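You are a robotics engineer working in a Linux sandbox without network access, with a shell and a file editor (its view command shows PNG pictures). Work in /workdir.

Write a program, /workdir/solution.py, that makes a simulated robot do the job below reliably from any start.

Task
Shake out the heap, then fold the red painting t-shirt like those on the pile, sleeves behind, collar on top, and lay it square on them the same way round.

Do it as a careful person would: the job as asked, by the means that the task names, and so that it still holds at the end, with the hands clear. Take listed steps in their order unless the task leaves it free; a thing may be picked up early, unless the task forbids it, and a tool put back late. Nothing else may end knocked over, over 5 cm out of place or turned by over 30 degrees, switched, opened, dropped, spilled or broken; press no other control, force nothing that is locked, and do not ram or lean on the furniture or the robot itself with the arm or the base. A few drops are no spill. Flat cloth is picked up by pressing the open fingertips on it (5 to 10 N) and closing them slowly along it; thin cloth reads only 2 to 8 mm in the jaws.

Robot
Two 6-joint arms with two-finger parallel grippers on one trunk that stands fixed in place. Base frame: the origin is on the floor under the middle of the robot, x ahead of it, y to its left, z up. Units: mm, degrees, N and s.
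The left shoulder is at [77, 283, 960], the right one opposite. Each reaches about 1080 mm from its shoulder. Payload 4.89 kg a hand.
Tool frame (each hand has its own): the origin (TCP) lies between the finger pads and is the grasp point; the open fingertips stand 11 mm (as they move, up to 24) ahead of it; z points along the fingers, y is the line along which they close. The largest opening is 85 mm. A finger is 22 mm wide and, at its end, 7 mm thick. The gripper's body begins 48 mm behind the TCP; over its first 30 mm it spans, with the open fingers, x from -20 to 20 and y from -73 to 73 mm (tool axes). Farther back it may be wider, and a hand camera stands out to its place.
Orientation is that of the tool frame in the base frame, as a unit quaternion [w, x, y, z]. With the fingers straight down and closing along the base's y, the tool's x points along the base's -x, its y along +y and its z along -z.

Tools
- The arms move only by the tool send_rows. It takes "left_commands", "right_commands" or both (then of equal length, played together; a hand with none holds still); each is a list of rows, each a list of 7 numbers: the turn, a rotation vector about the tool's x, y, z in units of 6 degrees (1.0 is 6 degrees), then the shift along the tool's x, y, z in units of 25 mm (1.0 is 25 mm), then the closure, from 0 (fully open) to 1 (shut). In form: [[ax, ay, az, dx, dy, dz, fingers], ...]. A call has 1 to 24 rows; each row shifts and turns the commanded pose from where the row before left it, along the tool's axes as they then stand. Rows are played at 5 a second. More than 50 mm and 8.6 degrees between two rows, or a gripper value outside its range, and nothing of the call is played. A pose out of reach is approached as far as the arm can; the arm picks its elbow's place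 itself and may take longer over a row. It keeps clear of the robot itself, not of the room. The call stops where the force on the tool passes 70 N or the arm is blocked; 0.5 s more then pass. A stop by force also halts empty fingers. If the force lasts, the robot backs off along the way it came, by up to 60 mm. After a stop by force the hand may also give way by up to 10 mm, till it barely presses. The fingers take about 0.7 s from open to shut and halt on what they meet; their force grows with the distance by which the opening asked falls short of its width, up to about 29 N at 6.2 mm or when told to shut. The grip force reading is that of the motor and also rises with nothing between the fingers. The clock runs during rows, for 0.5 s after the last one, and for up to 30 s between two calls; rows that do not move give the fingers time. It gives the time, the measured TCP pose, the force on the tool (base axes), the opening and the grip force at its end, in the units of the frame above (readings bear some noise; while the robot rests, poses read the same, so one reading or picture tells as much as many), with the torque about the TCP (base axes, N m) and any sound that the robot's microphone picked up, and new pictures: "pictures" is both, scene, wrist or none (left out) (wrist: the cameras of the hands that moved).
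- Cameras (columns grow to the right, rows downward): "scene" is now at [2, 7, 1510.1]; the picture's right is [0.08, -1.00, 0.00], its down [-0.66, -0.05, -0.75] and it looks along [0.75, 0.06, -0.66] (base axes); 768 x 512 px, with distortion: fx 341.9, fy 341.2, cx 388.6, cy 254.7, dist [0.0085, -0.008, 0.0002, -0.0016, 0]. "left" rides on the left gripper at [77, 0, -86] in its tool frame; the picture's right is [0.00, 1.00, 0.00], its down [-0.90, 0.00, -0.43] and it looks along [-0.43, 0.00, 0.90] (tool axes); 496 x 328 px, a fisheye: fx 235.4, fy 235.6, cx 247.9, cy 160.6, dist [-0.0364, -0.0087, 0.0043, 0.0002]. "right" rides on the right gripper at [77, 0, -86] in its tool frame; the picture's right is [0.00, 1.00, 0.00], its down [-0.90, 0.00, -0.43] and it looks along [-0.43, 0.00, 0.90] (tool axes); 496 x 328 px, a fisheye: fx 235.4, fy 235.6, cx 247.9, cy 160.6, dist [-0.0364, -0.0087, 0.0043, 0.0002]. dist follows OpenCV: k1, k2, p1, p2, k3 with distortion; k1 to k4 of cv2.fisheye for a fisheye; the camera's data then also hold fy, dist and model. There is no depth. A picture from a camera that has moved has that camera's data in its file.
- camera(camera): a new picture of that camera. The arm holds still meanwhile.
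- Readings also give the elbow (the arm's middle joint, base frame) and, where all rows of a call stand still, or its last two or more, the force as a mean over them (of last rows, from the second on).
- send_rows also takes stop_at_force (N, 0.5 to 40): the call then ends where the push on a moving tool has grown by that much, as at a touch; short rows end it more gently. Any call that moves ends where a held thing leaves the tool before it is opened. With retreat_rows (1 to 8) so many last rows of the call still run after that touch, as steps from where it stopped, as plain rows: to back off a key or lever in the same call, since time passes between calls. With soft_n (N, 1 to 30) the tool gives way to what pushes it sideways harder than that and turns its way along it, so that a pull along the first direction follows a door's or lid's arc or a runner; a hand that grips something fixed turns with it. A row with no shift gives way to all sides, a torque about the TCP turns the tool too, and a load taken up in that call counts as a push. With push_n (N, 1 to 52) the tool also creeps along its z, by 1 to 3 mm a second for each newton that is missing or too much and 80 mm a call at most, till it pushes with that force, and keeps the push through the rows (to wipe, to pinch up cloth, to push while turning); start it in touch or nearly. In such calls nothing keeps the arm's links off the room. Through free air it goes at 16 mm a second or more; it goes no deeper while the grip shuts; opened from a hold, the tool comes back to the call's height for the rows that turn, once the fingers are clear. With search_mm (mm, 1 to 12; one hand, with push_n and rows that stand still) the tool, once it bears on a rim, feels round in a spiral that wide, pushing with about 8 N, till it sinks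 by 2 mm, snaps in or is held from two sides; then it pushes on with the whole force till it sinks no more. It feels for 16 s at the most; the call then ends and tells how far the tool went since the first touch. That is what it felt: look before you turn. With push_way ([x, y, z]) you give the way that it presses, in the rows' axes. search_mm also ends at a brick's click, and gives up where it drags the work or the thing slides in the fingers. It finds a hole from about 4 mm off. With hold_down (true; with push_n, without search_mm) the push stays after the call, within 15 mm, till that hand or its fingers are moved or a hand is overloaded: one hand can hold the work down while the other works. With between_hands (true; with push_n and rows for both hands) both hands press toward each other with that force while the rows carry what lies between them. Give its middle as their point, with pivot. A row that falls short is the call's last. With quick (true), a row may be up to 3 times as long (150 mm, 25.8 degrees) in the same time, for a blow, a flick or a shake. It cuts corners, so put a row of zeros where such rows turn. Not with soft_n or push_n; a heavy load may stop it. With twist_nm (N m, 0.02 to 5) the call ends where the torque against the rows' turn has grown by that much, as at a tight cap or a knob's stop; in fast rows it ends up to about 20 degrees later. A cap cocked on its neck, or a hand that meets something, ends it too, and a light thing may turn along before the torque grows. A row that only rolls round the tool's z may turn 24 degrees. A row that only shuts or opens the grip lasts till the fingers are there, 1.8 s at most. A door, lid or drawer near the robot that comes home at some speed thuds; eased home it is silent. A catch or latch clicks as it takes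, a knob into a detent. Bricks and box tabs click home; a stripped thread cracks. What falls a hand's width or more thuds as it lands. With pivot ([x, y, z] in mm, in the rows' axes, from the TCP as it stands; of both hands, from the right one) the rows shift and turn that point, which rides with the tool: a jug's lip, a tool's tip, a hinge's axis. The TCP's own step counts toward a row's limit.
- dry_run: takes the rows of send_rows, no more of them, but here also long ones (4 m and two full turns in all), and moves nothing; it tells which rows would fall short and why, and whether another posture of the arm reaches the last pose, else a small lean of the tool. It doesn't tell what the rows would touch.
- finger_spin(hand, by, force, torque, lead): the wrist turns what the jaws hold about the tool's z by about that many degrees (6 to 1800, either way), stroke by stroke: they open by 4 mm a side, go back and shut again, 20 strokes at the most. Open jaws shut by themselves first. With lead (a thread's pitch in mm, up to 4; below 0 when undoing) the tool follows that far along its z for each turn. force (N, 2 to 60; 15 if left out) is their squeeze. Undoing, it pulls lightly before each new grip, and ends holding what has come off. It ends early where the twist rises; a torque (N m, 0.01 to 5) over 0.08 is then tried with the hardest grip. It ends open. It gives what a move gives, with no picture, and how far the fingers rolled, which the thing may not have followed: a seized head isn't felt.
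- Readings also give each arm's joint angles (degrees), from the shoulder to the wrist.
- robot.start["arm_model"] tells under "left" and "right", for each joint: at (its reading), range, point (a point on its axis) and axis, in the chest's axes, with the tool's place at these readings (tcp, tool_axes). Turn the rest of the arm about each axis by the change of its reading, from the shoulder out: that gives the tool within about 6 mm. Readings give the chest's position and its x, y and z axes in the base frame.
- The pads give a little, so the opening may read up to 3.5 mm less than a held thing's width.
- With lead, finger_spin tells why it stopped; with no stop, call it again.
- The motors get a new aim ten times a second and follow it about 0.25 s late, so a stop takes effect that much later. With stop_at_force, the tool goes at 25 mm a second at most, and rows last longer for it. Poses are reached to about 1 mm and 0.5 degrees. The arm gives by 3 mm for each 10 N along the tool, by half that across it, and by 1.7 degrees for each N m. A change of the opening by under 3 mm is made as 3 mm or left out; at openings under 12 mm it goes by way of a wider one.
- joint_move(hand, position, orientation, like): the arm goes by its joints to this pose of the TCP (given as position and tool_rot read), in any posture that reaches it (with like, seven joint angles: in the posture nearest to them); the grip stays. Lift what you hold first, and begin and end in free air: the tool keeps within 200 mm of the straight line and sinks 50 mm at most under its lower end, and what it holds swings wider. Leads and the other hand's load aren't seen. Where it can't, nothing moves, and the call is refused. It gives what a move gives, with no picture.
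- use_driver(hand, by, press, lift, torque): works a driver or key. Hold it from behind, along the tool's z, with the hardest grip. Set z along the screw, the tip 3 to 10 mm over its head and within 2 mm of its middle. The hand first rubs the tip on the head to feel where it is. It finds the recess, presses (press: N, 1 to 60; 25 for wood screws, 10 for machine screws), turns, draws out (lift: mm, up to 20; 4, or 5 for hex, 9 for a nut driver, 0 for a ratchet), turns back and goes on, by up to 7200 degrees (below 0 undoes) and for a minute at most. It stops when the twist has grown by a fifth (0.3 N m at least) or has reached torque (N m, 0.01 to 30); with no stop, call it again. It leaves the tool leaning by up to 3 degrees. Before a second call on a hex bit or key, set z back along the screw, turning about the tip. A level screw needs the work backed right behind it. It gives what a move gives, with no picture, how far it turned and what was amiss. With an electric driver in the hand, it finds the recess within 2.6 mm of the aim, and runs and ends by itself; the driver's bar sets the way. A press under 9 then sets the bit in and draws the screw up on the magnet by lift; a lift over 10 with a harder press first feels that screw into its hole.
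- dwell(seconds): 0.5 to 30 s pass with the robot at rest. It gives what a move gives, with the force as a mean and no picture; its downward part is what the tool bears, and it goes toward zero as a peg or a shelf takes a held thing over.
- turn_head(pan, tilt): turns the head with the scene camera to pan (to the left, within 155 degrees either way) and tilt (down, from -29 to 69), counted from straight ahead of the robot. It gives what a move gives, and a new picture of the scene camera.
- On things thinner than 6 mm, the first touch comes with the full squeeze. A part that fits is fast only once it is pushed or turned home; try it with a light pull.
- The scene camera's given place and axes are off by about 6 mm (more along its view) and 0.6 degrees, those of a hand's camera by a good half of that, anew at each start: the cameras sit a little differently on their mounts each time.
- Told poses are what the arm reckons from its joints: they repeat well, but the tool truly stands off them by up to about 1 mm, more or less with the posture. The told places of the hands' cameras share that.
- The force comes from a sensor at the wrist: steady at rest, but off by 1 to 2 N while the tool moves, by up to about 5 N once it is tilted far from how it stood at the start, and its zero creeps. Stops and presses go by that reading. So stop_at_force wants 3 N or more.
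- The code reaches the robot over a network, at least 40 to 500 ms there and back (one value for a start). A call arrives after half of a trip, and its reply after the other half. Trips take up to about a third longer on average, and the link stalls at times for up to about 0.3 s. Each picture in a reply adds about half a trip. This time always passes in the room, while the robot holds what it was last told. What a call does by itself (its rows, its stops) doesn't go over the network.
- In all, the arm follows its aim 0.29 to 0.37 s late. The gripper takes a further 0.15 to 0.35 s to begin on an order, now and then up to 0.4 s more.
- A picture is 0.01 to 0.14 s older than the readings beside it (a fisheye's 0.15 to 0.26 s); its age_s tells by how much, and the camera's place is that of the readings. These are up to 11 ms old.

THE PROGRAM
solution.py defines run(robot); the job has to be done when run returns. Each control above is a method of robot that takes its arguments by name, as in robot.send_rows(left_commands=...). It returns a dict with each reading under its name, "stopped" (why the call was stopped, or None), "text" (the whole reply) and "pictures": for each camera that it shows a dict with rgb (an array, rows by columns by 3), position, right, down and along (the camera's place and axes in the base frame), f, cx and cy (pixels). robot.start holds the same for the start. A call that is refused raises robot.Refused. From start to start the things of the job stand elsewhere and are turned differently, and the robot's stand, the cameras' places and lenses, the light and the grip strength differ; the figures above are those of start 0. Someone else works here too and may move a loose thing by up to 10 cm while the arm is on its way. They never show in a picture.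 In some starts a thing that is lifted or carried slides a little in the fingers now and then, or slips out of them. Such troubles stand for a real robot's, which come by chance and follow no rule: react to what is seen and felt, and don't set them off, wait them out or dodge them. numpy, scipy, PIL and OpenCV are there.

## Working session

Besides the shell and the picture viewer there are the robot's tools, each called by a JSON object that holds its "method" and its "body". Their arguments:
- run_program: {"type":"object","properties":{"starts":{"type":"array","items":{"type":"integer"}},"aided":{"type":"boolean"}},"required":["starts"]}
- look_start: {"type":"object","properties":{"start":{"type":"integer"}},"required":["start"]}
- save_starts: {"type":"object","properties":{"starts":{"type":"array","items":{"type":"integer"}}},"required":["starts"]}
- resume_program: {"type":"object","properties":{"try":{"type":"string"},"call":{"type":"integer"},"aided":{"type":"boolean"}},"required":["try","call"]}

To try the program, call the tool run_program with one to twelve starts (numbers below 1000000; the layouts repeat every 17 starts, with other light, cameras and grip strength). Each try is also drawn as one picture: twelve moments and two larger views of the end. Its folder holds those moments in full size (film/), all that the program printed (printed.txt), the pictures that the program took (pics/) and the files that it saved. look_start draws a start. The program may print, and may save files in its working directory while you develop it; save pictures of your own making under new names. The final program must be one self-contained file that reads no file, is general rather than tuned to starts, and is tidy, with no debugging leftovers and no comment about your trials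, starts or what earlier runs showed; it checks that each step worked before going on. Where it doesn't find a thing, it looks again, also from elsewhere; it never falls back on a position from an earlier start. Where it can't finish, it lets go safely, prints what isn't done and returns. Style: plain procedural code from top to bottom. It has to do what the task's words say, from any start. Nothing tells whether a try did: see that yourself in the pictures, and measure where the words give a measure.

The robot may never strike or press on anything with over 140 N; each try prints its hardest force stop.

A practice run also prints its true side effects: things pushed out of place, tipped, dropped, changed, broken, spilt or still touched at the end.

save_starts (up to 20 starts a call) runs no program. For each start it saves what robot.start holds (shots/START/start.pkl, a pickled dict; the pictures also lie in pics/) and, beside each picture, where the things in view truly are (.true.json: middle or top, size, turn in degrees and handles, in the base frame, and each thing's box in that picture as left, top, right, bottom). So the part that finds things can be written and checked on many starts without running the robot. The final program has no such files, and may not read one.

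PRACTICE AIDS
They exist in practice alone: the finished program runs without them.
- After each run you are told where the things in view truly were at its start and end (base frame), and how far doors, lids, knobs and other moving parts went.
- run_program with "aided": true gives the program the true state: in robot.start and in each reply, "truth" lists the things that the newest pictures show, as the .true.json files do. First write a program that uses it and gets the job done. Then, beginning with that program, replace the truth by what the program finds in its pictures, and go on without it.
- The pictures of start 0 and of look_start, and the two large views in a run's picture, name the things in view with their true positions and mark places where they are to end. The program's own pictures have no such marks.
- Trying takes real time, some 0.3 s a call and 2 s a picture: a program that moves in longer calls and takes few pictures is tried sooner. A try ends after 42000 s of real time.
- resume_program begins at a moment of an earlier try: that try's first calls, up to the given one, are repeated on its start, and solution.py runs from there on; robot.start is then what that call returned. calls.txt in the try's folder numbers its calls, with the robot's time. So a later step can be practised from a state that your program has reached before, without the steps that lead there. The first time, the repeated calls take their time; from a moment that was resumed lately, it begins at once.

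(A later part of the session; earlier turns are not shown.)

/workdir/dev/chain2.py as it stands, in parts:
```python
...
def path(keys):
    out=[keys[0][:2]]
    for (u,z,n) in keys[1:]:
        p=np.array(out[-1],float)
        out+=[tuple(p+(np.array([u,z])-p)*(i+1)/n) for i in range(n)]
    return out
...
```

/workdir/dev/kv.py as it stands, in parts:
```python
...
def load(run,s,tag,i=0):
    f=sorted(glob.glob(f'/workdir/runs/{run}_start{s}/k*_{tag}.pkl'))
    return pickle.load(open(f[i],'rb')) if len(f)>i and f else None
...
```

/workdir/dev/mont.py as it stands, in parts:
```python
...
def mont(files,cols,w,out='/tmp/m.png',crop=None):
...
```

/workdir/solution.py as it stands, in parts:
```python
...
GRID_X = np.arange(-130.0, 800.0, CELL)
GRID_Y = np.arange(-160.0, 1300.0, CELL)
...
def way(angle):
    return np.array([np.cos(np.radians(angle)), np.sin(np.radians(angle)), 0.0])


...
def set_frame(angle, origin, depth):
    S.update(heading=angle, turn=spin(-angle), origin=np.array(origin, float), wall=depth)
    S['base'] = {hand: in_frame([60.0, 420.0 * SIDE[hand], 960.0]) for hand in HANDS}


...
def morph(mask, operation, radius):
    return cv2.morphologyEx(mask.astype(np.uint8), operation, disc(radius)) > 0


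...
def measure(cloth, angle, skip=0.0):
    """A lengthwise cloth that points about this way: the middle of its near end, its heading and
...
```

```bash
cd /workdir; sed -n 900,1371p solution.py
```

```text
        else:
            raise Trouble('there is no room to slide the pile')
        toward = -90.0 if shift == 0 else 0.0 if shift > 0 else 180.0
        if shift:
            poses = curve(now, (start[0] + way(now[1] + toward) * 15.0, now[1]), toward, 40.0)
        push_pile(poses, toward)
    raise Trouble('the pile did not slide')


def return_pile():
    """Slide the pile back to where it was. Gives the last picture of it, if it had to be moved."""
    home, picture = S['home'], None
    for tolerance in (24.0, 24.0, 24.0, 30.0, 36.0, 42.0):
        now = pile_pose()
        off, turn = home[0] - now[0], wrap(home[1] - now[1])
        if length(off) < tolerance:
            S['away'] = False
            return picture
        along, across = off @ way(now[1] + turn / 2), off @ way(now[1] + turn / 2 + 90.0)
        toward = 90.0 * np.sign(across) if abs(across) > min(abs(along), 100.0) else 90.0 - 90.0 * np.sign(along)
        far, aside = off @ way(now[1] + turn / 2 + toward), off @ way(now[1] + turn / 2 + toward + 90.0)
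        turn = np.clip(turn, -far / 6.0, far / 6.0)
        aside = np.clip(aside, -far * far / 2000.0, far * far / 2000.0)
        ahead = now[1] + turn / 2 + toward
        goal = now[0] + way(ahead) * far + way(ahead + 90.0) * aside, now[1] + turn
        picture = push_pile(curve(now, goal, toward, 40.0), toward)
    raise Trouble('the pile did not slide back')


# ---------------------------------------------------------------- finding the work

def near_line():
    """The nearest line across the table on which both hands can work in comfort."""
    for x in np.arange(35.0, 300.0, 5.0):
        line = [np.array([x, y, 0.0]) for y in range(40, 481, 40)]
        if all(distance(hand, point) > 300.0 for hand in HANDS for point in line) and \
                S['turn'].inv().apply(line[0])[0] + S['origin'][0] > 295.0:
            break
    return x


def find_work():
    """Find the table with the heap on it, and raise the hands over it."""
    set_frame(0.0, [0.0, 0.0, 0.0], 1e4)
    picture = call('camera', camera='scene')['pictures']['scene']
    table = find_table(picture)
    for pan, tilt in ((0, 50), (-30, 45), (30, 45), (-60, 40), (60, 40)):
        if table is None:
            picture = call('turn_head', pan=pan, tilt=tilt)['pictures']['scene']
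            table = find_table(picture)
    if table is None:
        raise Trouble('found no table with a red shirt on it')
    set_frame(*table)
    S.update(heap=points(find_cloth([picture], 50.0)), near=near_line())
    move(dict(step=70, **{hand: (at(pose(hand)[0] - [30.0, 0.0, 0.0], 270.0),) for hand in HANDS}))


def study_pile():
    """Find the pile, feel how high the table and the pile are, and note its size and where its collar is."""
    for y in (650.0, 950.0, 350.0):
        pile = find_pile(peer(np.array([220.0, y, 0.0]), 400.0), 36.0)
        if pile:
            break
    else:
        raise Trouble('found no pile of folded shirts')
    spots = [pile['middle'] + aside for aside in ([60.0, -235.0, 0.0], [-50.0, -235.0, 0.0], [235.0, 0.0, 0.0])]
    bare = max(spots, key=lambda spot: min(np.min(np.linalg.norm(S['heap'] - spot, axis=1)), 60.0))
    felt = feel_height(bare, 0.0) - 2.0
    insist(felt < 15.0, 'something lay where the table was felt')
    set_frame(S['heading'], S['origin'] + UP * felt, S['wall'])
    S['pile_top'] = feel_height(pile['middle'], 40.0) + 2.0
    for height in (400.0, 360.0, 440.0):
        closer = find_pile(peer(pile['middle'], height, lifted(['left'], 150.0)), S['pile_top'] - 10.0)
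        pile = closer or pile
        if closer and closer['clear']:
            break
    S['pile'] = pile


def choose_place():
    """Where the neck of the flat shirt is to lie, and the heading of its hem: on the table,
    beside the pile, and neither too far from the arms nor too near them."""
    necks = np.array([[x, y, 0.0] for x in range(10, 281, 10) for y in range(220, 391, 10)])
    pile, places = S['pile'], []
    for angle in range(-32, 13, 4):
        def spot(along, across):
            return necks + way(angle) * along + way(angle + 90.0) * across

        def reach(along, across):
            return np.array([np.linalg.norm((spot(along, across * SIDE[hand]) - S['base'][hand])[:, :2], axis=1)
                             for hand in HANDS])

        far = np.maximum(reach(440.0, 155.0), reach(488.0, 85.0)).max(axis=0)
        near = reach(-35.0, 100.0).min(axis=0)
        lead = (pile['middle'] - spot(70.0, 0.0)) @ way(0.75 * angle + 0.25 * pile['angle'])
        shoulders = np.minimum(spot(48.0, -155.0)[:, 0], spot(48.0, 155.0)[:, 0])
        hem = spot(456.0, -175.0)[:, 1]
        excesses = [(far - 880.0, 0.5), (far - 1020.0, 3), (far - 1050.0, 20),   # too far from an arm
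                    (430.0 - near, 0.5), (325.0 - near, 20), (265.0 - reach(-80.0, 155.0).min(axis=0), 20),   # too near
                    (lead - 10.0, 1), (-50.0 - lead, 0.5), (necks[:, 1] - 350.0, 3),   # awkward for sliding the pile
                    (35.0 - shoulders, 10), (92.0 - spot(70.0, 0.0)[:, 0], 10),   # over the near edge
                    (25.0 - hem, 10), (-hem, 8), (20.0 - spot(100.0, -235.0)[:, 1], 5),   # over the right edge
                    (spot(500.0, 85.0)[:, 0] + 100.0 - S['wall'], 3)]   # close to the wall
        for tip in ((40.0, 220.0), (134.0, 260.0), (217.0, 207.0), (456.0, 175.0)):
            excesses.append((45.0 - off_pile(spot(*tip)), 5))   # close to the pile
        cost = sum(np.maximum(excess, 0.0) * weight for excess, weight in excesses)
        cost += 2.0 * abs(angle) + 1.5 * abs(angle - pile['angle'])
        places.append((cost.min(), necks[np.argmin(cost)], float(angle)))
    return min(places, key=lambda place: place[0])[1:]


# ---------------------------------------------------------------- shaking out and spreading

def some_tip(cloth):
    """A tip by which the left hand can lift the shirt however it lies: at the collar, if that is known."""
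    cells = points(morph(on_table(cloth), cv2.MORPH_ERODE, 14.0))
    reach = np.linalg.norm((cells - S['base']['left'])[:, :2], axis=1)
    cells = cells[(reach > 320.0) & (reach < 980.0) & (abs(off_pile(cells) - 5.0) > 38.0)]
    if not len(cells):
        raise Trouble('no part of the shirt can be taken')
    outward = cells - S['shirt']
    point = cells[np.argmax(np.linalg.norm(outward, axis=1) if S['collar'] is None else outward @ way(S['collar']))]
    return point + unit(point - S['shirt']) * 12.0, heading(point - S['shirt'])


def take_tip(cloth, tip, angle):
    point = tip - way(angle) * 22.0
    level = S['pile_top'] + 6.0 if off_pile(point) < 0.0 else 5.0
    pinch(cloth, dict(left=(point, angle + 90.0)), gap=60.0, level=level, right=parked())
    S.update(untouched=False, collar=None, load=None)


def take_tips(cloth, tips):
    pinch(cloth, {hand: (tip - way(angle) * 24.0, angle + 90.0) for hand, (tip, angle) in zip(HANDS, tips)},
          gap=50.0, level=5.0)


def shake_out(cloth, tip):
    """Lift the shirt by this tip, shake it and lay it down as a rope. Gives its outline and its two ends."""
    take_tip(cloth, *tip)
    spot = np.array([S['near'] + 130.0, 260.0, 0.0])
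    ends = [np.array([x, y, 0.0]) for x in range(60, 300, 10) for y in range(55, 96, 10)]
    end = min(ends, key=lambda end: end[0] + 2.0 * end[1]
              + 999.0 * (min(distance(hand, end) for hand in HANDS) < 320.0))
    start = np.array([412.0, end[1] + np.sqrt(600.0 ** 2 - (412.0 - end[0]) ** 2), 0.0])
    ahead = unit(end - start)
    rot = down(bearing('left', spot) + np.clip(wrap(yaw_of('left') - bearing('left', spot)), -60.0, 60.0))
    held = pose('left')[0]
    clear = at(held, 500.0) if off_pile(held) < 0.0 else at(held * 0.6 + spot * 0.4, 250.0)
    shakes = [dict(left=(at(spot, z),), step=149) for z in (465.0, 605.0, 465.0, 605.0, 465.0, 585.0)]
    move(dict(left=(clear,), step=70), dict(left=(at(spot, 585.0), rot), step=90))
    move(*shakes)
    move(dict(left=(at(start, 585.0), lean(0.0, 25.0) * rot), step=65))
    check_hold(['left'])
    descent = (20.0, 535.0, 25.0, 55), (280.0, 330.0, 10.0, 70), (480.0, 130.0, 0.0, 75), (600.0, 38.0, 0.0, 55)
    move(*[dict(left=(at(start + ahead * far, z), lean(0.0, tilt) * rot), step=step) for far, z, tilt, step in descent])
    check_hold(['left'])
    away = dict(left=(at(start * 0.6 + end * 0.4, 260.0),), step=120)
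    cloth = survey((start + end) / 2, opened(['left']), lifted(['left']), away)[0]
    return cloth, [corner(on_table(cloth), heading(ahead * sign)) for sign in (-1.0, 1.0)]


def swing_and_lay(middle):
    """Lift the cloth by both hands, swing it out and lay it down beyond the hands. Then look at it."""
    span = min(length(pose('left')[0] - pose('right')[0]) - 10.0, 385.0)
    yaws = carried_yaws(middle, 0.0, span)

    def both(ahead, z, tilt, **pace):
        return side_by_side(middle + [ahead, 0.0, z], 0.0, span, yaws, tilt, **pace)

    top, fast, out = 423.0, dict(step=149, turn=25), 285.0
    while out > 200.0 and any(distance(hand, both(out, top, 0.0)[hand][0]) > 980.0 for hand in HANDS):
        out -= 5.0
    move(raised(HANDS, 18.0), both(out, top, 30.0, step=70))
    check_hold(HANDS)
    move(both(out - 285.0, top, 0.0, rows=2, **fast), dict(rows=1),
         both(out, top + 10.0, 30.0, rows=2, **fast), dict(rows=2),
         both(out - 50.0, 297.0, 25.0, **fast), both(out * 0.55, 175.0, 16.0, **fast),
         both(out * 0.25, 80.0, 8.0, **fast), both(0.0, 34.0, 0.0, step=35))
    check_hold(HANDS)
    return survey(middle + [200.0, 0.0, 0.0], opened(HANDS), lifted(HANDS))


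def draw_nearer(cloth, hem, hand):
    """Draw the shirt by its side toward this arm, so that the hand reaches its corner of the hem. Then look at it."""
    tip, outward = hem[HANDS.index(hand)], heading(hem[0] - hem[1]) - 90.0
    pinch(cloth, {hand: (tip - way(outward) * 150.0 - way(outward + 90.0) * SIDE[hand] * 20.0, outward + 90.0)})
    pull = unit(way(outward) + way(bearing(hand, tip))) * (distance(hand, tip) - REACH + 65.0)
    move(dict(step=25, **{hand: (pose(hand)[0] - pull - UP * 10.0,)}))
    return survey(S['shirt'], opened([hand]), lifted([hand]))


def spread_out(cloth, tips):
    """Swing the shirt out by two tips, and take new hold till its hem lies open at the far side."""
    middle = np.array([S['near'], 265.0, 0.0])
    middle[0] -= np.clip(distance('right', middle + [300.0, -210.0, 0.0]) - 950.0, 0.0, 20.0)
    for _ in range(5):
        take_tips(cloth, tips)
        cloth, pictures = swing_and_lay(middle)
        hem = hem_corners(cloth)
        for i, hand in enumerate(HANDS):
            if hem and distance(hand, hem[i]) > REACH:
                cloth, pictures = draw_nearer(cloth, hem, hand)
                hem = hem_corners(cloth)
        if hem:
            return cloth, pictures, hem
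        side = sleeve_side(cloth)
        tips = [corner(on_table(cloth), side * angle) for angle in (25.0, -105.0)][::side]
    raise Trouble('the hem did not come to lie open')


def lay_flat(cloth, hem):
    """Lift the shirt by both corners of its hem, shake it and lay it down smooth, collar first."""
    neck, angle = choose_place()
    across = unit(hem[0] - hem[1])
    outward = heading(across) - 90.0
    pinch(cloth, {hand: (point - across * SIDE[hand] * 20.0 - way(outward) * 13.0, outward)
                  for hand, point in zip(HANDS, hem)})
    span = length(pose('left')[0] - pose('right')[0])
    yaws = carried_yaws(neck + way(angle) * 200.0, angle, span)

    def both(along, z, tilt, step):
        return side_by_side(at(neck + way(angle) * along, z), angle, span, yaws, tilt, step=step)

    # The more the hands stand askew, the farther ahead the right wrist has to stay to pass the left elbow.
    askew = max(-angle - 16.0, 0.0)
    shakes = [both(2.5 * askew - 80.0, z, -askew, step)
              for z, step in ((530.0, 70), (430.0, 149), (550.0, 149), (430.0, 149), (530.0, 149))]
    move(raised(HANDS, 18.0), both(170.0, 330.0, 20.0, 70), *shakes, dict(rows=2))
    check_hold(HANDS)
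    move(both(askew - 55.0, 465.0, -askew, 70), both(70.0, 398.0, 15.0 - askew, 72), both(208.0, 314.0, 25.0, 82),
         both(355.0, 177.0, 12.0, 70), both(422.0, 75.0, 0.0, 62), both(440.0, 34.0, 0.0, 25))
    check_hold(HANDS)
    cloth, pictures = survey(neck + way(angle) * 230.0, opened(HANDS), lifted(HANDS))
    return cloth, pictures, measure(cloth, angle, 0.52)


def lies_flat(shape):
    """Whether this is the outline of a smooth t-shirt with its collar at the near end."""
    neck, angle, size, slices = shape
    body, shoulders = abs(slices[slices[:, 0] > 255.0, 1:]), slices[5:9, 1:]
    overhang = neck[0] + slices[5:9, :1] * way(angle)[0] + shoulders * way(angle + 90.0)[0] < 0.0
    return abs(size - BACK) < 28.0 and np.all(abs(body - HEM / 2 - 2.0) < 24.0) \
        and np.all(overhang | (abs(shoulders) > HEM / 2 - 25.0)) and slices[0, 1] - slices[0, 2] < 0.75 * HEM


def open_out():
    """Shake the shirt out and spread it face down with its hem at the far side. Gives its outline and shape."""
    cloth = look_for_shirt()
    tip, shakes = loose_end(cloth), 1
    if not S['untouched'] or distance('left', tip[0]) > REACH:
        # Taken each time by the end that hung lowest, the shirt comes to hang by a sleeve.
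        tip, shakes = some_tip(cloth), 3
    for _ in range(2):
        for count in range(1, 6):
            cloth, tips = shake_out(cloth, tip)
            tip = tips[0]
            if count >= shakes and length(tips[0][0] - tips[1][0]) > 0.93 * BACK:
                break
        for _ in range(3):
            cloth, pictures, hem = spread_out(cloth, tips)
            if paint_spots(pictures, cloth) >= 3:
                break
            cloth, pictures, shape = lay_flat(cloth, hem)
            if paint_spots(pictures, cloth) >= 3:
                break
            if lies_flat(shape):
                return cloth, shape
            tips = [corner(on_table(cloth), shape[1] + 110.0 * SIDE[hand]) for hand in HANDS]
        else:
            raise Trouble('the shirt did not come to lie smooth')
        # The front lies up. Shaken out by its other sleeve, the shirt lands the other way up.
        tip, shakes = corner(on_table(cloth), 115.0), 1
    raise Trouble('the shirt did not come to lie face down')


# ---------------------------------------------------------------- folding and stacking

def fold_side(cloth, shape, side, part):
    """Fold the sleeve or the hem of one side of the shirt onto its back."""
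    neck, angle, size, slices = shape
    ahead, outward = way(angle), way(angle + 90.0 * side)
    width = pile_size()[1] - SPREAD
    if part == 'sleeve':
        cells, along = points(cloth) - neck, 128.0
        edge = np.max(cells[abs(cells @ ahead - along) < 8.0] @ outward)
        span = np.max(side * slices[abs(slices[:, 0] - along) < 8.0, 1:])
        start = neck + ahead * along + outward * (edge - 19.0)
        end = neck + ahead * (along - 12.0) + outward * (width + 48.0 - span)
    else:
        tip = corner(cloth & beyond(neck + ahead * size * 0.7, angle), angle + 55.0 * side)[0]
        start = tip - outward * 13.0 - ahead * 22.0
        span = np.median(slices[-12:, 1] - slices[-12:, 2]) / 2
        end = neck + ahead * (size - 22.0) + outward * (width + 30.0 - span)
    inside = max(18.0 - start[1], 0.0) / abs(outward[1])
    start, end = start - outward * inside, end + outward * inside

    def strain(hand):
        reaches = np.array([distance(hand, start), distance(hand, end - outward * 170.0)])
        return np.sum(np.maximum(reaches - 870.0, 0.0) + 10.0 * np.maximum(310.0 - reaches, 0.0)
                      + 0.1 * abs(reaches - 600.0))

    hand = min(HANDS, key=strain)
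    aloft = np.array([pose('left')[0][0] - 40.0, max(start[1] + 280.0, end[1] + 380.0), 300.0])
    other = dict(right=parked()) if hand == 'left' else dict(left=(aloft,))
    aside = pinch(cloth, {hand: (start, angle + 90.0)}, **other)
    legs = turn_over({hand: end}, angle - 90.0 * side, 22.0 + 0.2 * length(end - start), aside, 17.0, 35.0)
    return survey(neck + ahead * size / 2, *legs, level=8.0)[0]


def fold_sides(cloth, shape):
    """Fold both sides with their sleeves onto the back, so that a strip as wide as the pile is left."""
    S['collar'] = shape[1] + 180.0
    for side in (-1, 1):
        for part in ('sleeve', 'hem'):
            cloth = fold_side(cloth, shape, side, part)
    shape = measure(cloth, shape[1])
    _, _, size, slices = shape
    width = np.median(slices[:24, 1] - slices[:24, 2])
    bulge = np.max(abs(slices[:, 1:]), axis=1) - width / 2
    insist(size > BACK - 40.0 and abs(width + SPREAD - pile_size()[1]) < 27.0
           and np.max(bulge[:24]) < 18.0 and np.max(bulge) < 30.0,
           'the sides are not folded in evenly')
    return cloth, shape


def near_corners(cloth, shape, inset):
    """For each hand, a point just inside the corner of the cloth's near end."""
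    origin, angle, _, slices = shape
    ahead, left = way(angle), way(angle + 90.0)
    cells, corners = points(cloth) - origin, {}
    for hand, edge in zip(HANDS, np.median(slices[1:6, 1:], axis=0)):
        across = SIDE[hand] * np.clip(abs(edge) - 19.0, 76.0, 98.0)
        along = np.percentile(cells[abs(cells @ left - across) < 12.0] @ ahead, 1.0) + inset
        corners[hand] = origin + left * across + ahead * along
    return corners


def check_packet(cloth, angle, spread=0.0):
    """Check that the folded shirt has the pile's size and that nothing sticks out. Gives its shape.
    A shirt that is still to spread is judged less strictly."""
    shape = measure(cloth, angle)
    _, _, size, slices = shape
    sides = abs(np.median(slices[:, 1:], axis=0))
    insist(np.all(abs([size, sides.sum() + spread] - pile_size()) < 26.0 + 0.8 * spread),
           'the folded shirt is not the size of those on the pile')
    insist(np.all(abs(slices[:, 1:]) < sides + 15.0 + 0.4 * spread)
           and cloth.sum() * CELL ** 2 > 0.86 * size * sides.sum(),
           'the folded shirt is not square, or something sticks out of it')
    return shape


def fold_in_half(cloth, shape):
    """Carry the shoulders over the hem, so that the shirt gets the pile's length with its collar on top."""
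    origin, angle = shape[:2]
    ahead, left = way(angle), way(angle + 90.0)
    grips = near_corners(cloth, shape, 18.0)
    aside = pinch(cloth, {hand: (point, angle) for hand, point in grips.items()}, gap=52.0, level=8.0)
    S['collar'] = angle
    far, middle = 2 * pile_size()[0] + 7.0, (grips['left'] + grips['right']) / 2
    ends = {hand: fingertips(hand) + ahead * (far - (point + middle - 2 * origin) @ ahead) + left * SIDE[hand] * 4.0
            for hand, point in grips.items()}
    back = 0.0
    while any(distance(hand, end + ahead * (STROKE - back)) > 1072.0 for hand, end in ends.items()):
        back += 10.0
    if back:
        move(dict(step=30, **{hand: (pose(hand)[0] - ahead * (back + 10.0),) for hand in HANDS}))
    legs = turn_over({hand: end - ahead * back for hand, end in ends.items()}, angle, 102.0, aside, 28.0, 20.0)
    cloth = find_cloth([peer(origin + ahead * (far * 0.75 - back), 380.0, *legs)], 16.0)
    shape = check_packet(cloth, angle, SPREAD)
    insist(abs(shape[1] - angle) < 10.0, 'the upper half of the shirt lies askew')
    return cloth, shape


def lift_onto_pile(cloth, shape):
    """Lift the folded shirt by both corners of its fold and lay it, collar first, on the pile before it."""
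    fold, axis, size, _ = shape
    packet, angle = fold + way(axis) * (size / 2 - 14.0), shirt_pose(cloth, axis)[1]
    pinch(cloth, {hand: (point, angle) for hand, point in near_corners(cloth, shape, 20.0).items()},
          gap=55.0, level=12.0)
    middle, last = pile_pose()
    ends = {hand: middle + spin(last - angle).apply(fingertips(hand) - packet + way(angle + 90.0) * SIDE[hand] * 6.0)
            for hand in HANDS}
    yaws = {hand: yaw_of(hand) + last - angle for hand in HANDS}
    finals = laying_poses(ends, last + 180.0, yaws, S['pile_top'] + 14.0, 0.0, 30.0)
    start, end = at(pose('left')[0] + pose('right')[0], 0.0) / 2, at(finals['left'][0] + finals['right'][0], 0.0) / 2
    path, far = curve((start, angle), (end, last), 180.0, 5.0), length(end - start)
    legs = []
    for togo, height in ((far - 8.0, 0), (240, 90), (230, 180), (195, 182), (130, 148), (60, 86), (12, 24)):
        t = max(1.0 - togo / far, 0.03)
        point, course = path[int(t * (len(path) - 1))]
        legs.append(dict(step=70 if legs else 45))
        for hand, (place, rot) in finals.items():
            turning = Slerp([0, 1], Rotation.concatenate([pose(hand)[1], rot]))
            aside = spin(course - angle).apply(pose(hand)[0] - start) * (1 - t)
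            aside += spin(course - last).apply(place - end) * t
            legs[-1][hand] = (at(point + aside, place[2] + height), turning(t))
    move(*legs[:4])
    check_hold(HANDS)
    move(*legs[4:], dict(step=20, **finals))
    check_hold(HANDS)
    return peer(middle, 430.0, *stroke_and_leave(finals, way(last + 180.0) * 30.0))


def check_stack(picture):
    """Check that the folded shirt lies square on the pile, and note how it lies."""
    cloth = find_cloth([picture], S['pile_top'] + 10.0)
    middle, angle = shirt_pose(cloth, S['pile']['angle'])
    offset, turn = spin(-angle).apply(middle - S['pile']['middle']), angle - S['pile']['angle']
    check_packet(cloth, angle)
    insist(np.max(abs(offset)) + abs(turn) < 20.0 and pile_showing(picture, cloth) < 1200.0,
           'the shirt does not lie square on the pile')
    S['load'] = offset, turn


def clear_up():
    """Let go. If the pile is not in its place, take the shirt off it and slide it back."""
    let_go()
    if not S['away']:
        return
    cloth = look_for_shirt()
    if np.min(off_pile(points(cloth))) < 15.0:
        take_tip(cloth, *some_tip(cloth))
        spot = at([min(S['pile']['middle'][0] + 330.0, S['wall'] - 200.0), 270.0], 0.0)
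        rot = lean(0.0, 25.0) * down(yaw_of('left'))
        move(dict(left=(at(pose('left')[0], 480.0), rot), step=70),
             dict(left=(at(spot - [50.0, 0.0, 0.0], 480.0),), step=70))
        move(dict(left=(at(spot, 90.0),), step=70), opened(['left'], 60.0), dict(left=(at(spot, 220.0),)))
        S['shirt'] = spot
    see_pile(peer(S['pile']['middle'], 400.0))
    return_pile()


def do_job():
    if S['pile'] is None:
        study_pile()
    cloth, shape = open_out()
    cloth, shape = fold_sides(cloth, shape)
    cloth, shape = fold_in_half(cloth, shape)
    fetch_pile(*shape[:2])
    check_stack(lift_onto_pile(cloth, shape))
    picture = return_pile()
    S['collar'] = S['pile']['angle']
    if picture:
        check_stack(picture)


def run(robot):
    S.update(robot=robot, now=dict(robot.start), untouched=True, collar=None,
             pile=None, home=None, away=False, load=None,
             closure={hand: max(closure_for(robot.start[hand + '_finger_gap']), 0.0) for hand in HANDS})
    troubles = Trouble, robot.Refused, ValueError, IndexError   # the last two: an outline that makes no sense
    try:
        find_work()
    except troubles as trouble:
        print('Nothing is done: %s.' % trouble)
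        return
    for attempt in range(ATTEMPTS):
        S['last'] = attempt == ATTEMPTS - 1
        try:
            if attempt:
                clear_up()
            do_job()
            print('The red t-shirt lies folded on the pile.')
            return
        except troubles as trouble:
            print('Attempt %d stopped: %s.' % (attempt + 1, trouble))
    print('Not done: the red t-shirt does not lie neatly folded on the pile.')
    try:
        clear_up()
    except troubles as trouble:
        print('Could not clear up: %s.' % trouble)
```

```bash
cd /workdir; ls runs | tail -20; ls runs/*027* | head -30; cat dev/fin.py; cat dev/t_lay2.py
```

```text
026_start328
026_start329
026_start330
026_start331
026_start332
026_start333
026_start334
026_start336
027_start337
027_start338
027_start339
027_start340
027_start341
027_start343
027_start344
027_start346
027_start349
027_start351
027_start352
027_start353
runs/027_start337:
calls.txt
film
film.png
pics
printed.txt
solution.py

runs/027_start338:
calls.txt
film
film.png
pics
printed.txt
solution.py

runs/027_start339:
calls.txt
film
film.png
pics
printed.txt
solution.py

runs/027_start340:
calls.txt
film
film.png
pics
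printed.txt
# fin.py RUN start:x,y,yaw ...   overlays the true pile outline on the last picture of the left camera
import sys,json,glob,cv2,numpy as np,mont
sys.path.insert(0,'/workdir')
import solution as M
run=sys.argv[1]; ims=[]
for a in sys.argv[2:]:
    s,v=a.split(':'); x,y,yaw=map(float,v.split(',')); yaw+=90
    f=sorted(glob.glob(f'/workdir/runs/{run}_start{s}/pics/*_left.json'))[-1]
    p=json.load(open(f)); p['rgb']=cv2.imread(f[:-4]+'png')[:,:,::-1].copy(); p.setdefault('f',p.get('fx'))
    M.set_frame(yaw,np.array([x,y,738.])-M.way(yaw)*300-M.way(yaw+90)*300,1e4)
    v=M.from_above(p,50.); c=M.largest(M.morph(M.is_red(v),cv2.MORPH_CLOSE,4.)); P=M.points(c)-[300,300,0]
    m,an,l,w=M.rectangle(P)
    ext=[P[:,0].min()+122-1,P[:,0].max()-122+1,P[:,1].max()-107.5+1,P[:,1].min()+107.5-1]
    t='%s out near %.0f far %.0f L %.0f R %.0f'%(s,-ext[0],ext[1],ext[2],-ext[3]); print(t,'| middle',m[:2].round(),'turn %.1f size %.0f x %.0f'%(an,l,w))
    i0,j0=np.searchsorted(M.GRID_X,300),np.searchsorted(M.GRID_Y,300)
    im=cv2.resize(v[i0-85:i0+86,j0-85:j0+86][::-1,::-1,::-1],(684,684),interpolation=cv2.INTER_CUBIC)
    for g,col in ((0,(0,255,0)),(25,(255,0,0))): cv2.rectangle(im,(int(342-2*(107.5+g)),int(342-2*(122+g))),(int(342+2*(107.5+g)),int(342+2*(122+g))),col,1)
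    cv2.putText(im,t,(6,26),0,0.9,(0,0,0),2); ims.append(im)
mont.mont(ims,5,390)
import sys,glob,re,numpy as np,cv2,pickle
sys.path.insert(0,'/workdir'); import solution as M, pv, mont
from solution import *
def foldskew(c,fo,fa):
    cells=points(c)-fo; al,ac=cells@way(fa),cells@way(fa+90)
    ys=np.arange(-70,71,10.); xs=[al[abs(ac-y)<5].min() for y in ys]
    return np.degrees(np.arctan(np.polyfit(ys,xs,1)[0]))
rows=[]; ims=[]; keep=[]
for r in pickle.load(open('skew.pkl','rb')):
    if r['run']<sys.argv[1]: continue
    set_frame(*r['fr']); o,a,_,_=r['shape']; fo,fa,size,sl=measure(r['packet'],a)
    if size>300: continue
    ms=pv.moments(r['run'],r['s']); i=[k for k,m in enumerate(ms) if 'left' in m and np.allclose(pv.json.load(open(m['left']))['position'],r['pic']['position'])][-1]
    z=[in_frame(pv.json.load(open(m['left']))['position'])[2] if 'left' in m else 999 for m in ms]
    js=[k for k in range(i+1,len(ms)-1) if z[k]<300]
    if not js: continue
    j=js[0]
    while z[j+1]<300: j+=1
    pile=find_pile(pv.load(ms[js[0]-1]['left']),32.)
    if pile is None: continue
    pa=nearest_quarter(pile['angle'],fa); pm=pile['middle']
    after=pv.load(ms[j+1]['left']); c=find_cloth([after],52.)
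    if np.linalg.norm(points(c).mean(0)-pm)>60: continue
    P=points(c)-pm; al,ac=P@way(pa),P@way(pa+90)
    m,an,l,w=rectangle(points(c)); turn=nearest_quarter(an,pa)-pa
    o2,a2,s2,sl2=measure(c,pa)
    ext=[-al.min()+1-122,al.max()+1-122,ac.max()+1-107.5,-ac.min()+1-107.5]
    row=[fa-a,foldskew(r['packet'],fo,fa),size,np.median(sl[:,1]-sl[:,2]),pa-fa,turn,a2-pa,foldskew(c,o2,a2),np.ptp(al)+2,np.ptp(ac)+2,*ext,(m-pm)@way(pa),(m-pm)@way(pa+90),pile['length']+19,pile['width']+10]
    g=near_corners(r['strip'],r['shape'],18.); dd=(g['left']-g['right'])@way(a)
    rect=shirt_pose(r['packet'],fa)[1]-fa; Q=points(c)-m; ra=pa+turn; qa,qc=Q@way(ra),Q@way(ra+90)
    cols=[np.ptp(qa[abs(qc-y)<5]) for y in (85,-85)]
    mids=[(ac[abs(al-x)<20].max()+ac[abs(al-x)<20].min())/2 for x in (-90,0,75)]; ws=[np.ptp(ac[abs(al-x)<6])+2 for x in (-95,0,80)]
    row=row[:2]+[rect,dd,turn,cols[0]-cols[1],*mids,*ws,np.ptp(qc)+2]
    rows.append(row); print(r['s'],' '.join('%6.1f'%v for v in row))
    set_frame(r['fr'][0]+pa,r['fr'][1]+spin(r['fr'][0]).apply(pm),1e4); M.S['origin']=M.S['origin']-spin(r['fr'][0]+pa).apply([300,300,0])
    v=from_above(after,52.); i0,j0=np.searchsorted(GRID_X,300),np.searchsorted(GRID_Y,300)
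    im=cv2.resize(v[i0-80:i0+81,j0-80:j0+81][::-1,::-1,::-1],(322,322),interpolation=cv2.INTER_CUBIC)
    cv2.rectangle(im,(161-107,161-122),(161+107,161+122),(0,255,0),1); cv2.putText(im,r['s'],(4,18),0,0.6,(0,0,0),2); ims.append(im)
A=np.array(rows); names='turn skew rect d fturn L-R mfold mmid mneck wfold wmid wneck boxw'.split()
print('   ',' '.join('%6s'%n for n in names)); print('mn ',' '.join('%6.1f'%v for v in A.mean(0))); print('sd ',' '.join('%6.1f'%v for v in A.std(0)))
C=np.corrcoef(A.T)
for i in (1,2,3,4,5): print('%-3s'%names[i][:3],' '.join('%6.2f'%v for v in C[i]))
pickle.dump((names,A),open('lay.pkl','wb'))

N=dict(zip(names,A.T))
for y,xs in (('fturn',['skew']),('fturn',['rect']),('fturn',['skew','d']),('L-R',['d']),('L-R',['d','skew']),('mfold',['skew']),('mneck',['skew']),('mneck',['rect'])):
    X=np.c_[np.ones(len(A)),np.array([N[x] for x in xs]).T]; b,*_=np.linalg.lstsq(X,N[y],rcond=None); res=N[y]-X@b
    print(y,xs,b.round(2),'se',np.sqrt(np.diag(np.linalg.inv(X.T@X))*res.var()).round(2),'res %.1f of %.1f'%(res.std(),N[y].std()))
```

View /workdir/dev/fin_027.png

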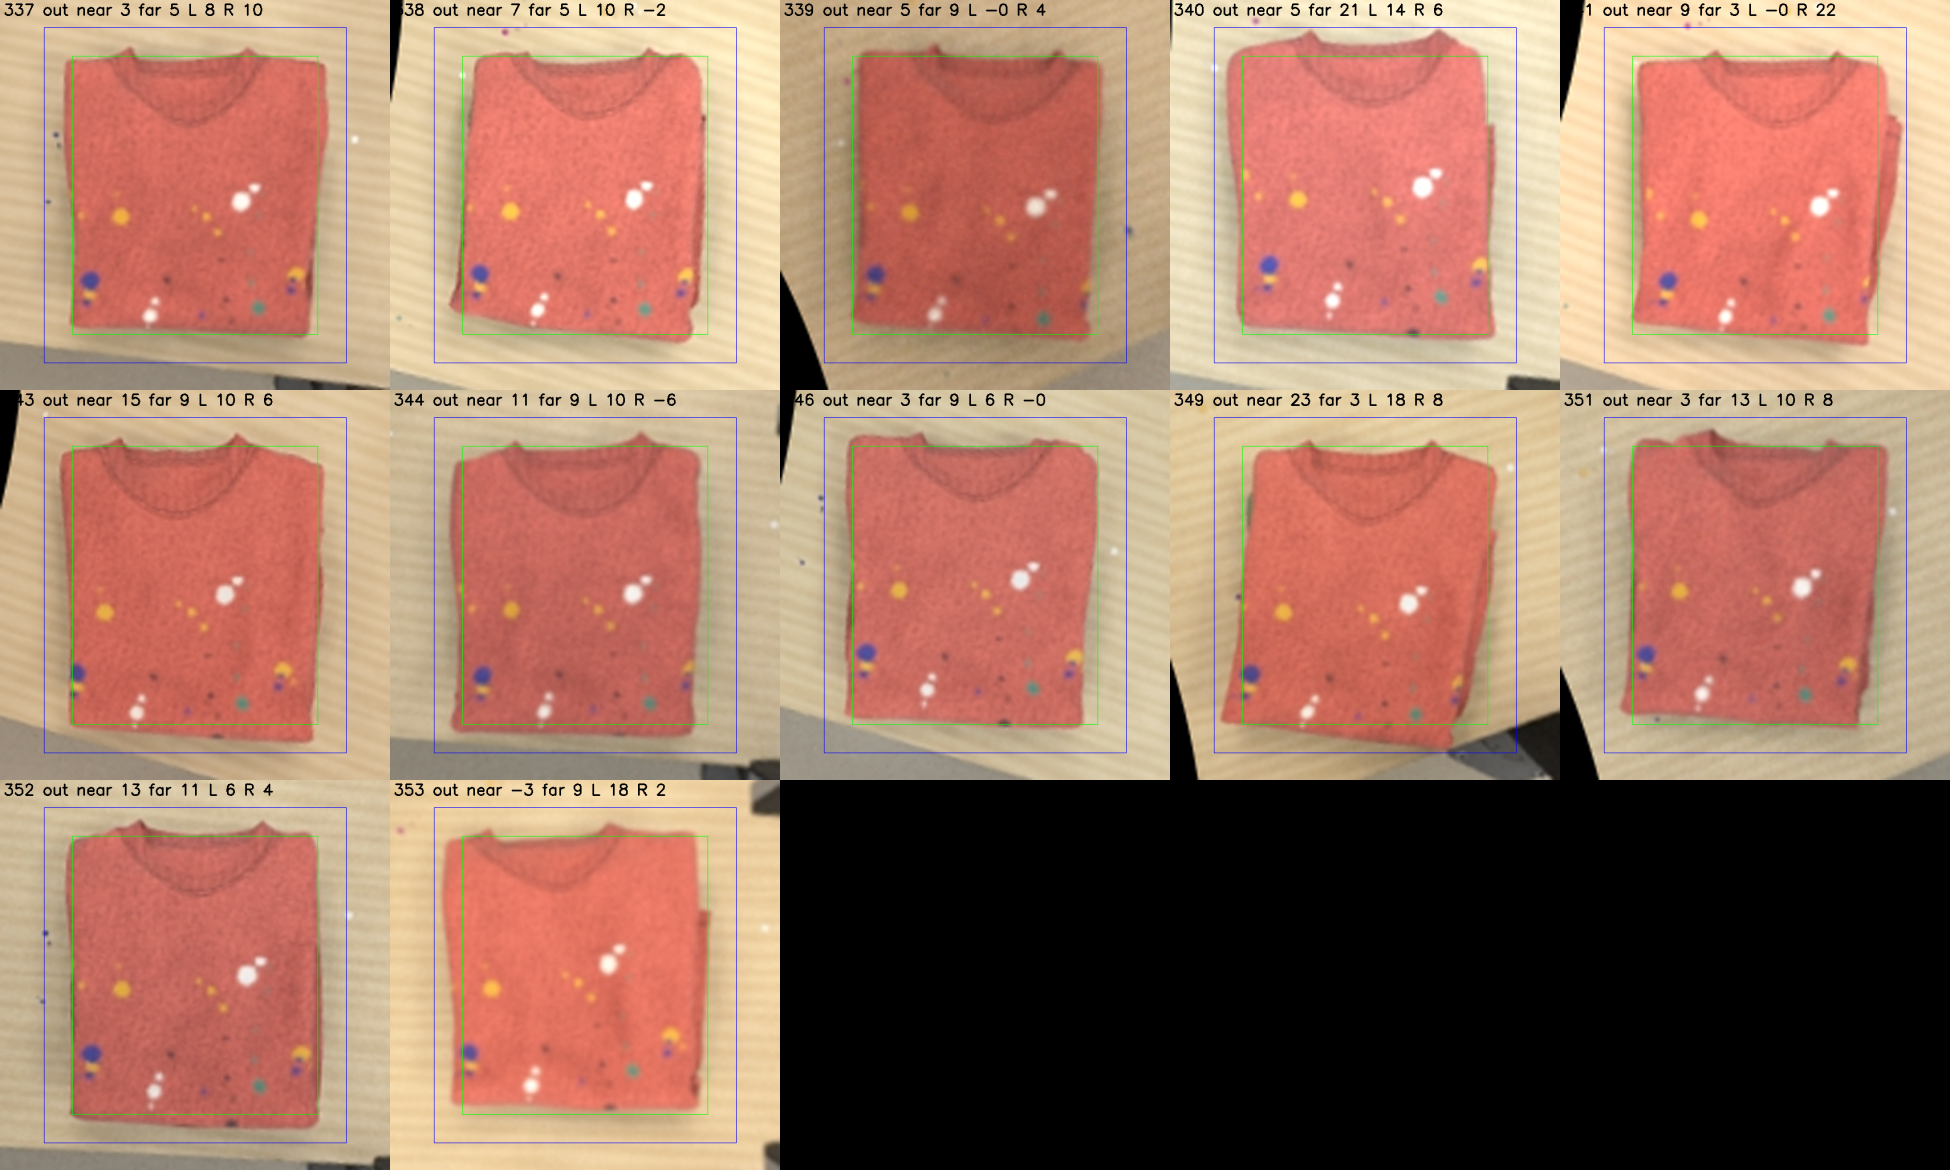

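```bash
cd /workdir/dev; cat t_skew.py; cat > t_edge.py <<'E'
import sys,pickle,numpy as np,cv2
sys.path.insert(0,'/workdir'); import solution as M, mont
from solution import *
R=pickle.load(open('skew.pkl','rb'))
print([(r['run'],r['s']) for r in R], R[0].keys())
rows=[];ims=[]
for r in R:
    set_frame(*r['fr']); o,a,size,sl=r['shape']
    L=[np.median(sl[abs(sl[:,0]-x)<16,1]) for x in (45,130,240,340,size-40)]
    Rr=[-np.median(sl[abs(sl[:,0]-x)<16,2]) for x in (45,130,240,340,size-40)]
    fo,fa,sz,s2=measure(r['packet'],a)
    rows.append(L+Rr+[size,fa-a]); print(r['s'],' '.join('%5.0f'%v for v in rows[-1]))
    c=np.zeros(r['strip'].shape+(3,),np.uint8); c[r['strip']]=(80,80,200); 
    e=r['packet']&~morph(r['packet'],cv2.MORPH_ERODE,2.); c[e]=(0,255,0)
    i0,j0=np.searchsorted(GRID_X,(o+way(a)*250)[0]),np.searchsorted(GRID_Y,(o+way(a)*250)[1])
    Mx=cv2.getRotationMatrix2D((float(j0),float(i0)),-a,1); Mx[:,2]+=(90-j0,150-i0)
    im=cv2.warpAffine(c,Mx,(180,300))[::-1,::-1].copy(); im=cv2.resize(im,None,fx=1.7,fy=1.7); cv2.putText(im,r['s'],(4,18),0,0.6,(255,255,255),2); ims.append(im)
A=np.array(rows); print('mn ',' '.join('%5.0f'%v for v in A.mean(0))); print('sd ',' '.join('%5.0f'%v for v in A.std(0)))
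mont.mont(ims,6,306)
E
python3 t_edge.py
```

```text
import sys,glob,re,numpy as np,cv2,pickle
sys.path.insert(0,'/workdir'); import solution as M, pv, mont
from solution import *
out=[]
for run in sys.argv[1:]:
  for d in sorted(glob.glob(f'/workdir/runs/{run}_start*')):
    s=d.split('start')[-1]
    ms=pv.moments(run,s); fr=pv.frame(ms)
    if fr is None: continue
    set_frame(*fr); n=0
    for i in range(16,len(ms)-2):
        if any(h not in ms[j] for h in HANDS for j in (i,i+1,i+2)): continue
        pics=[pv.load(ms[i][h]) for h in HANDS]
        z=[in_frame(p['position'])[2] for p in pics]
        if min(z)<300: continue
        try:
            cloth=find_cloth(pics,8.); sh=measure(cloth,-15.); w=sh[3][:,1]-sh[3][:,2]
            if not (sh[2]>430 and 170<np.percentile(w,20) and np.percentile(w,90)<265): continue
            p=pv.load(ms[i+2]['left']); packet=find_cloth([p],16.)
            if measure(packet,sh[1])[2]>330: continue
        except Exception: continue
        hov={h:pv.load(ms[i+1][h]) for h in HANDS}; n+=1
        out.append(dict(run=run,s=s,fr=fr,strip=cloth,shape=sh,packet=packet,pic=p,hov=hov,last=pv.load([m for m in ms if 'left' in m][-1]['left'])))
    if not n: print(run,s,'no strip')
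pickle.dump(out,open('skew.pkl','wb')); print(len(out))
[('027', '337'), ('027', '338'), ('027', '339'), ('027', '340'), ('027', '341'), ('027', '343'), ('027', '344'), ('027', '346'), ('027', '349'), ('027', '351'), ('027', '352'), ('027', '353')] dict_keys(['run', 's', 'fr', 'strip', 'shape', 'packet', 'pic', 'hov', 'last'])
337   107   102   100   102   103   102   103    99   101   101   476     3
338   100   101   102    99   113    87   101   106   100    84   483     5
339   102   101   101    97    98    97   101   103   100    87   481    -0
340   107   105   104   106   113    95   104   110   108    99   476     4
341   101   102   106   107   110    95   101   107   107    98   477     2
343   105   108   106   104    99    95   108   107   104    88   478     4
344   102   100   100    98   103    95   100   102   101    93   478     3
346   101   101   103   104   102    98   101   104   104    98   484     0
349    96    99   100    97   102    97    99   100    99    93   481    -1
351   102   100   102   108   109    97   101   102   107   107   472    -1
352   102   102   104   106   102    98   102   108   105   101   484     3
353   102   104   103   103   114    99   102   110   112   105   477     1
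mn    102   102   102   103   106    96   102   105   104    96   479     2
sd      3     2     2     4     6     3     2     4     4     7     3     2
```

View /tmp/m.png

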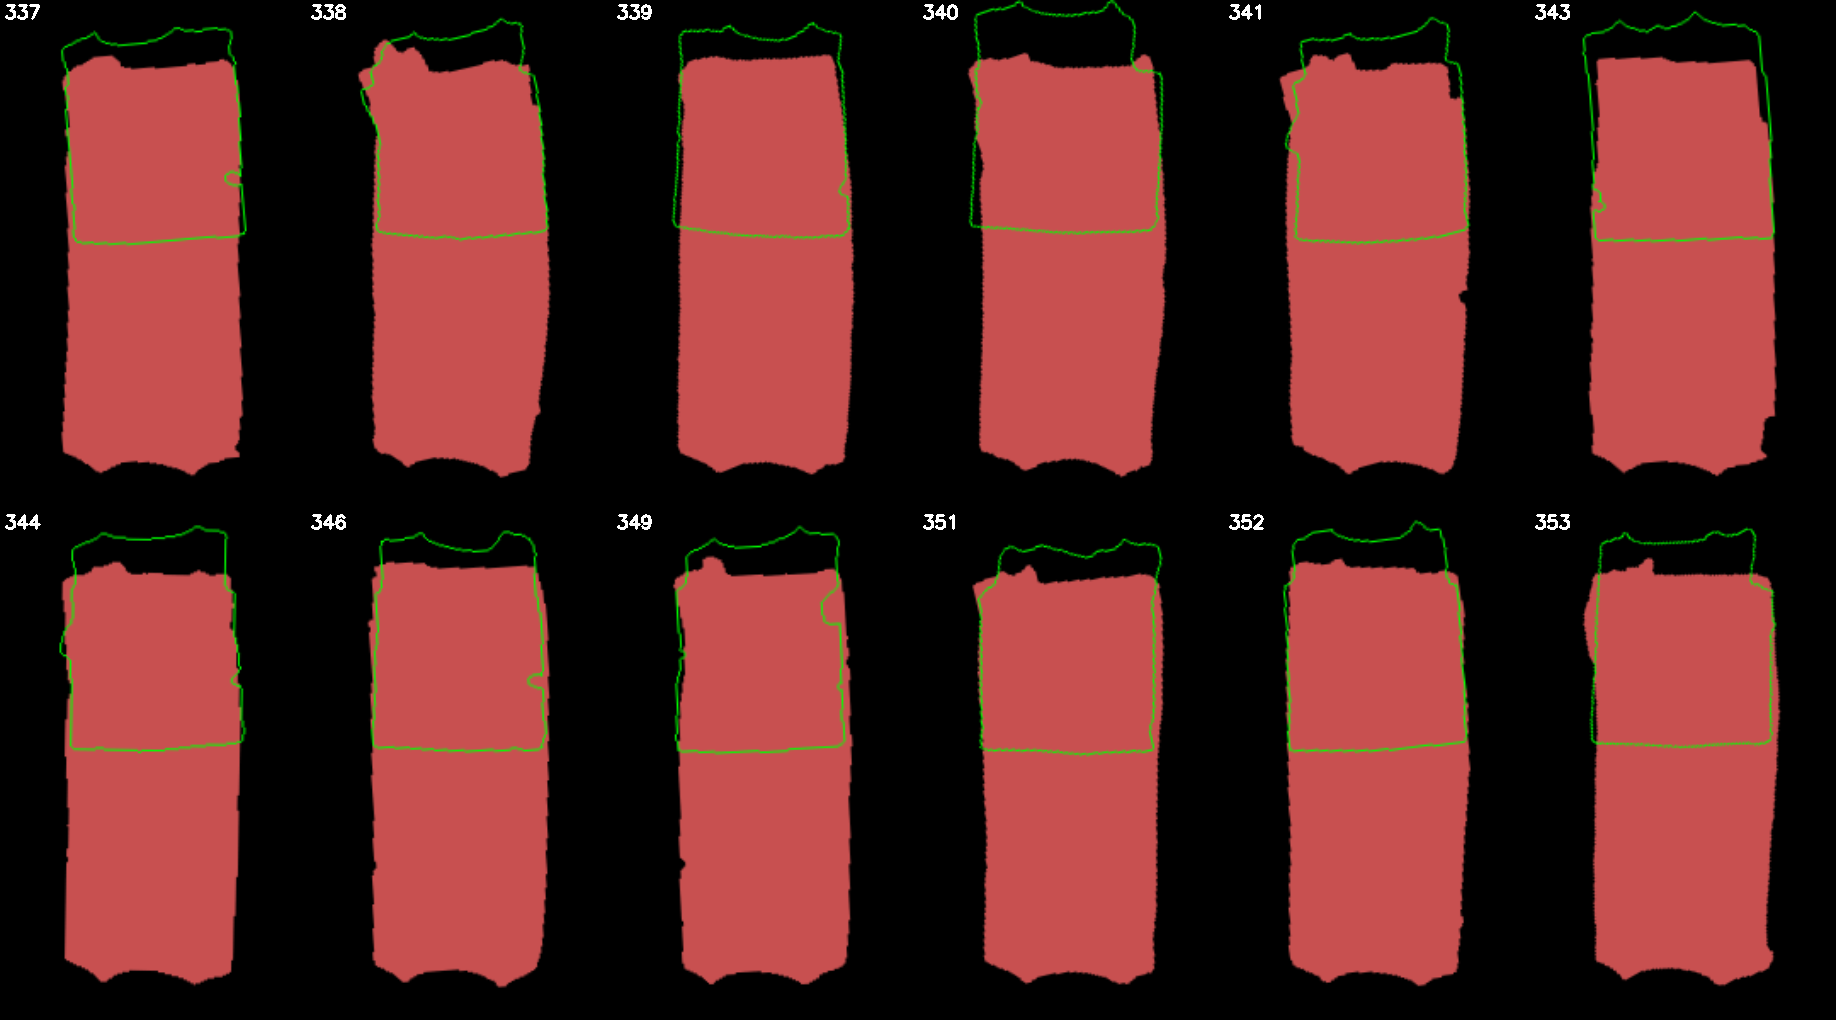

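View /workdir/dev/half_027.png

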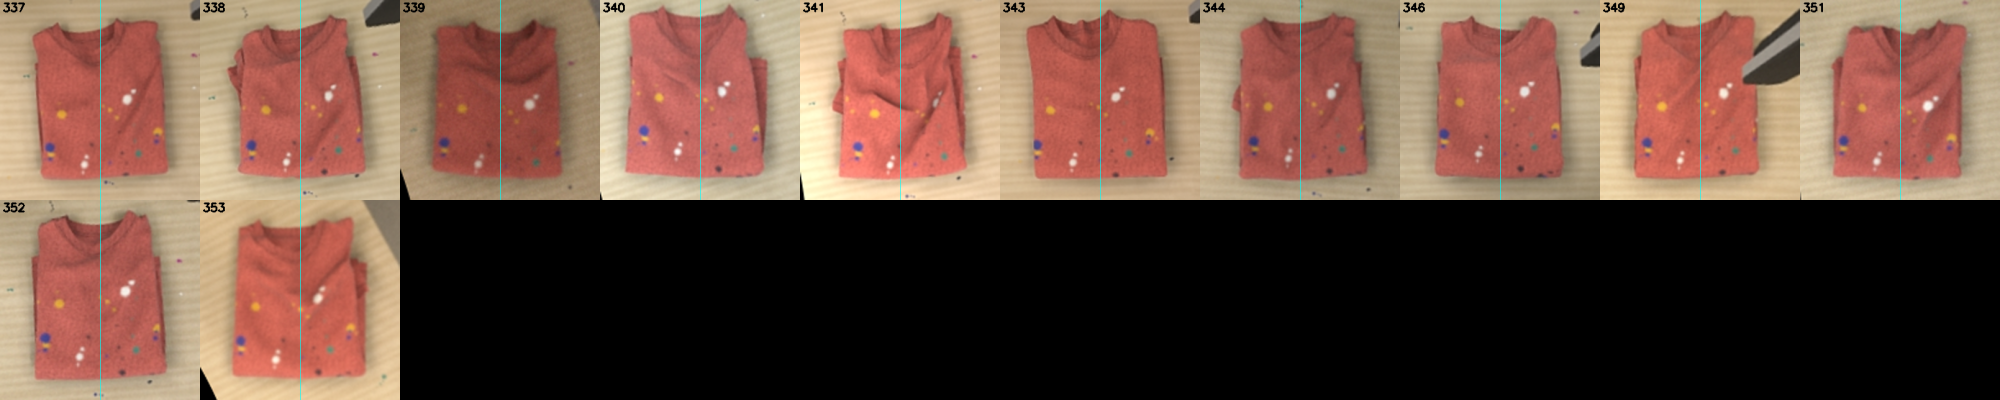

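{"method": "save_starts", "body": {"starts": [337,338,339,340,341,343,344,346,349,351,352,353]}}

```text
shots/337: start.pkl, pics/000_scene.true.json, pics/000_right.true.json, pics/000_left.true.json
shots/338: start.pkl, pics/000_scene.true.json, pics/000_right.true.json, pics/000_left.true.json
shots/339: start.pkl, pics/000_scene.true.json, pics/000_right.true.json, pics/000_left.true.json
shots/340: start.pkl, pics/000_scene.true.json, pics/000_right.true.json, pics/000_left.true.json
shots/341: start.pkl, pics/000_scene.true.json, pics/000_right.true.json, pics/000_left.true.json
shots/343: start.pkl, pics/000_scene.true.json, pics/000_right.true.json, pics/000_left.true.json
shots/344: start.pkl, pics/000_scene.true.json, pics/000_right.true.json, pics/000_left.true.json
shots/346: start.pkl, pics/000_scene.true.json, pics/000_right.true.json, pics/000_left.true.json
shots/349: start.pkl, pics/000_scene.true.json, pics/000_right.true.json, pics/000_left.true.json
shots/351: start.pkl, pics/000_scene.true.json, pics/000_right.true.json, pics/000_left.true.json
shots/352: start.pkl, pics/000_scene.true.json, pics/000_right.true.json, pics/000_left.true.json
shots/353: start.pkl, pics/000_scene.true.json, pics/000_right.true.json, pics/000_left.true.json
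```

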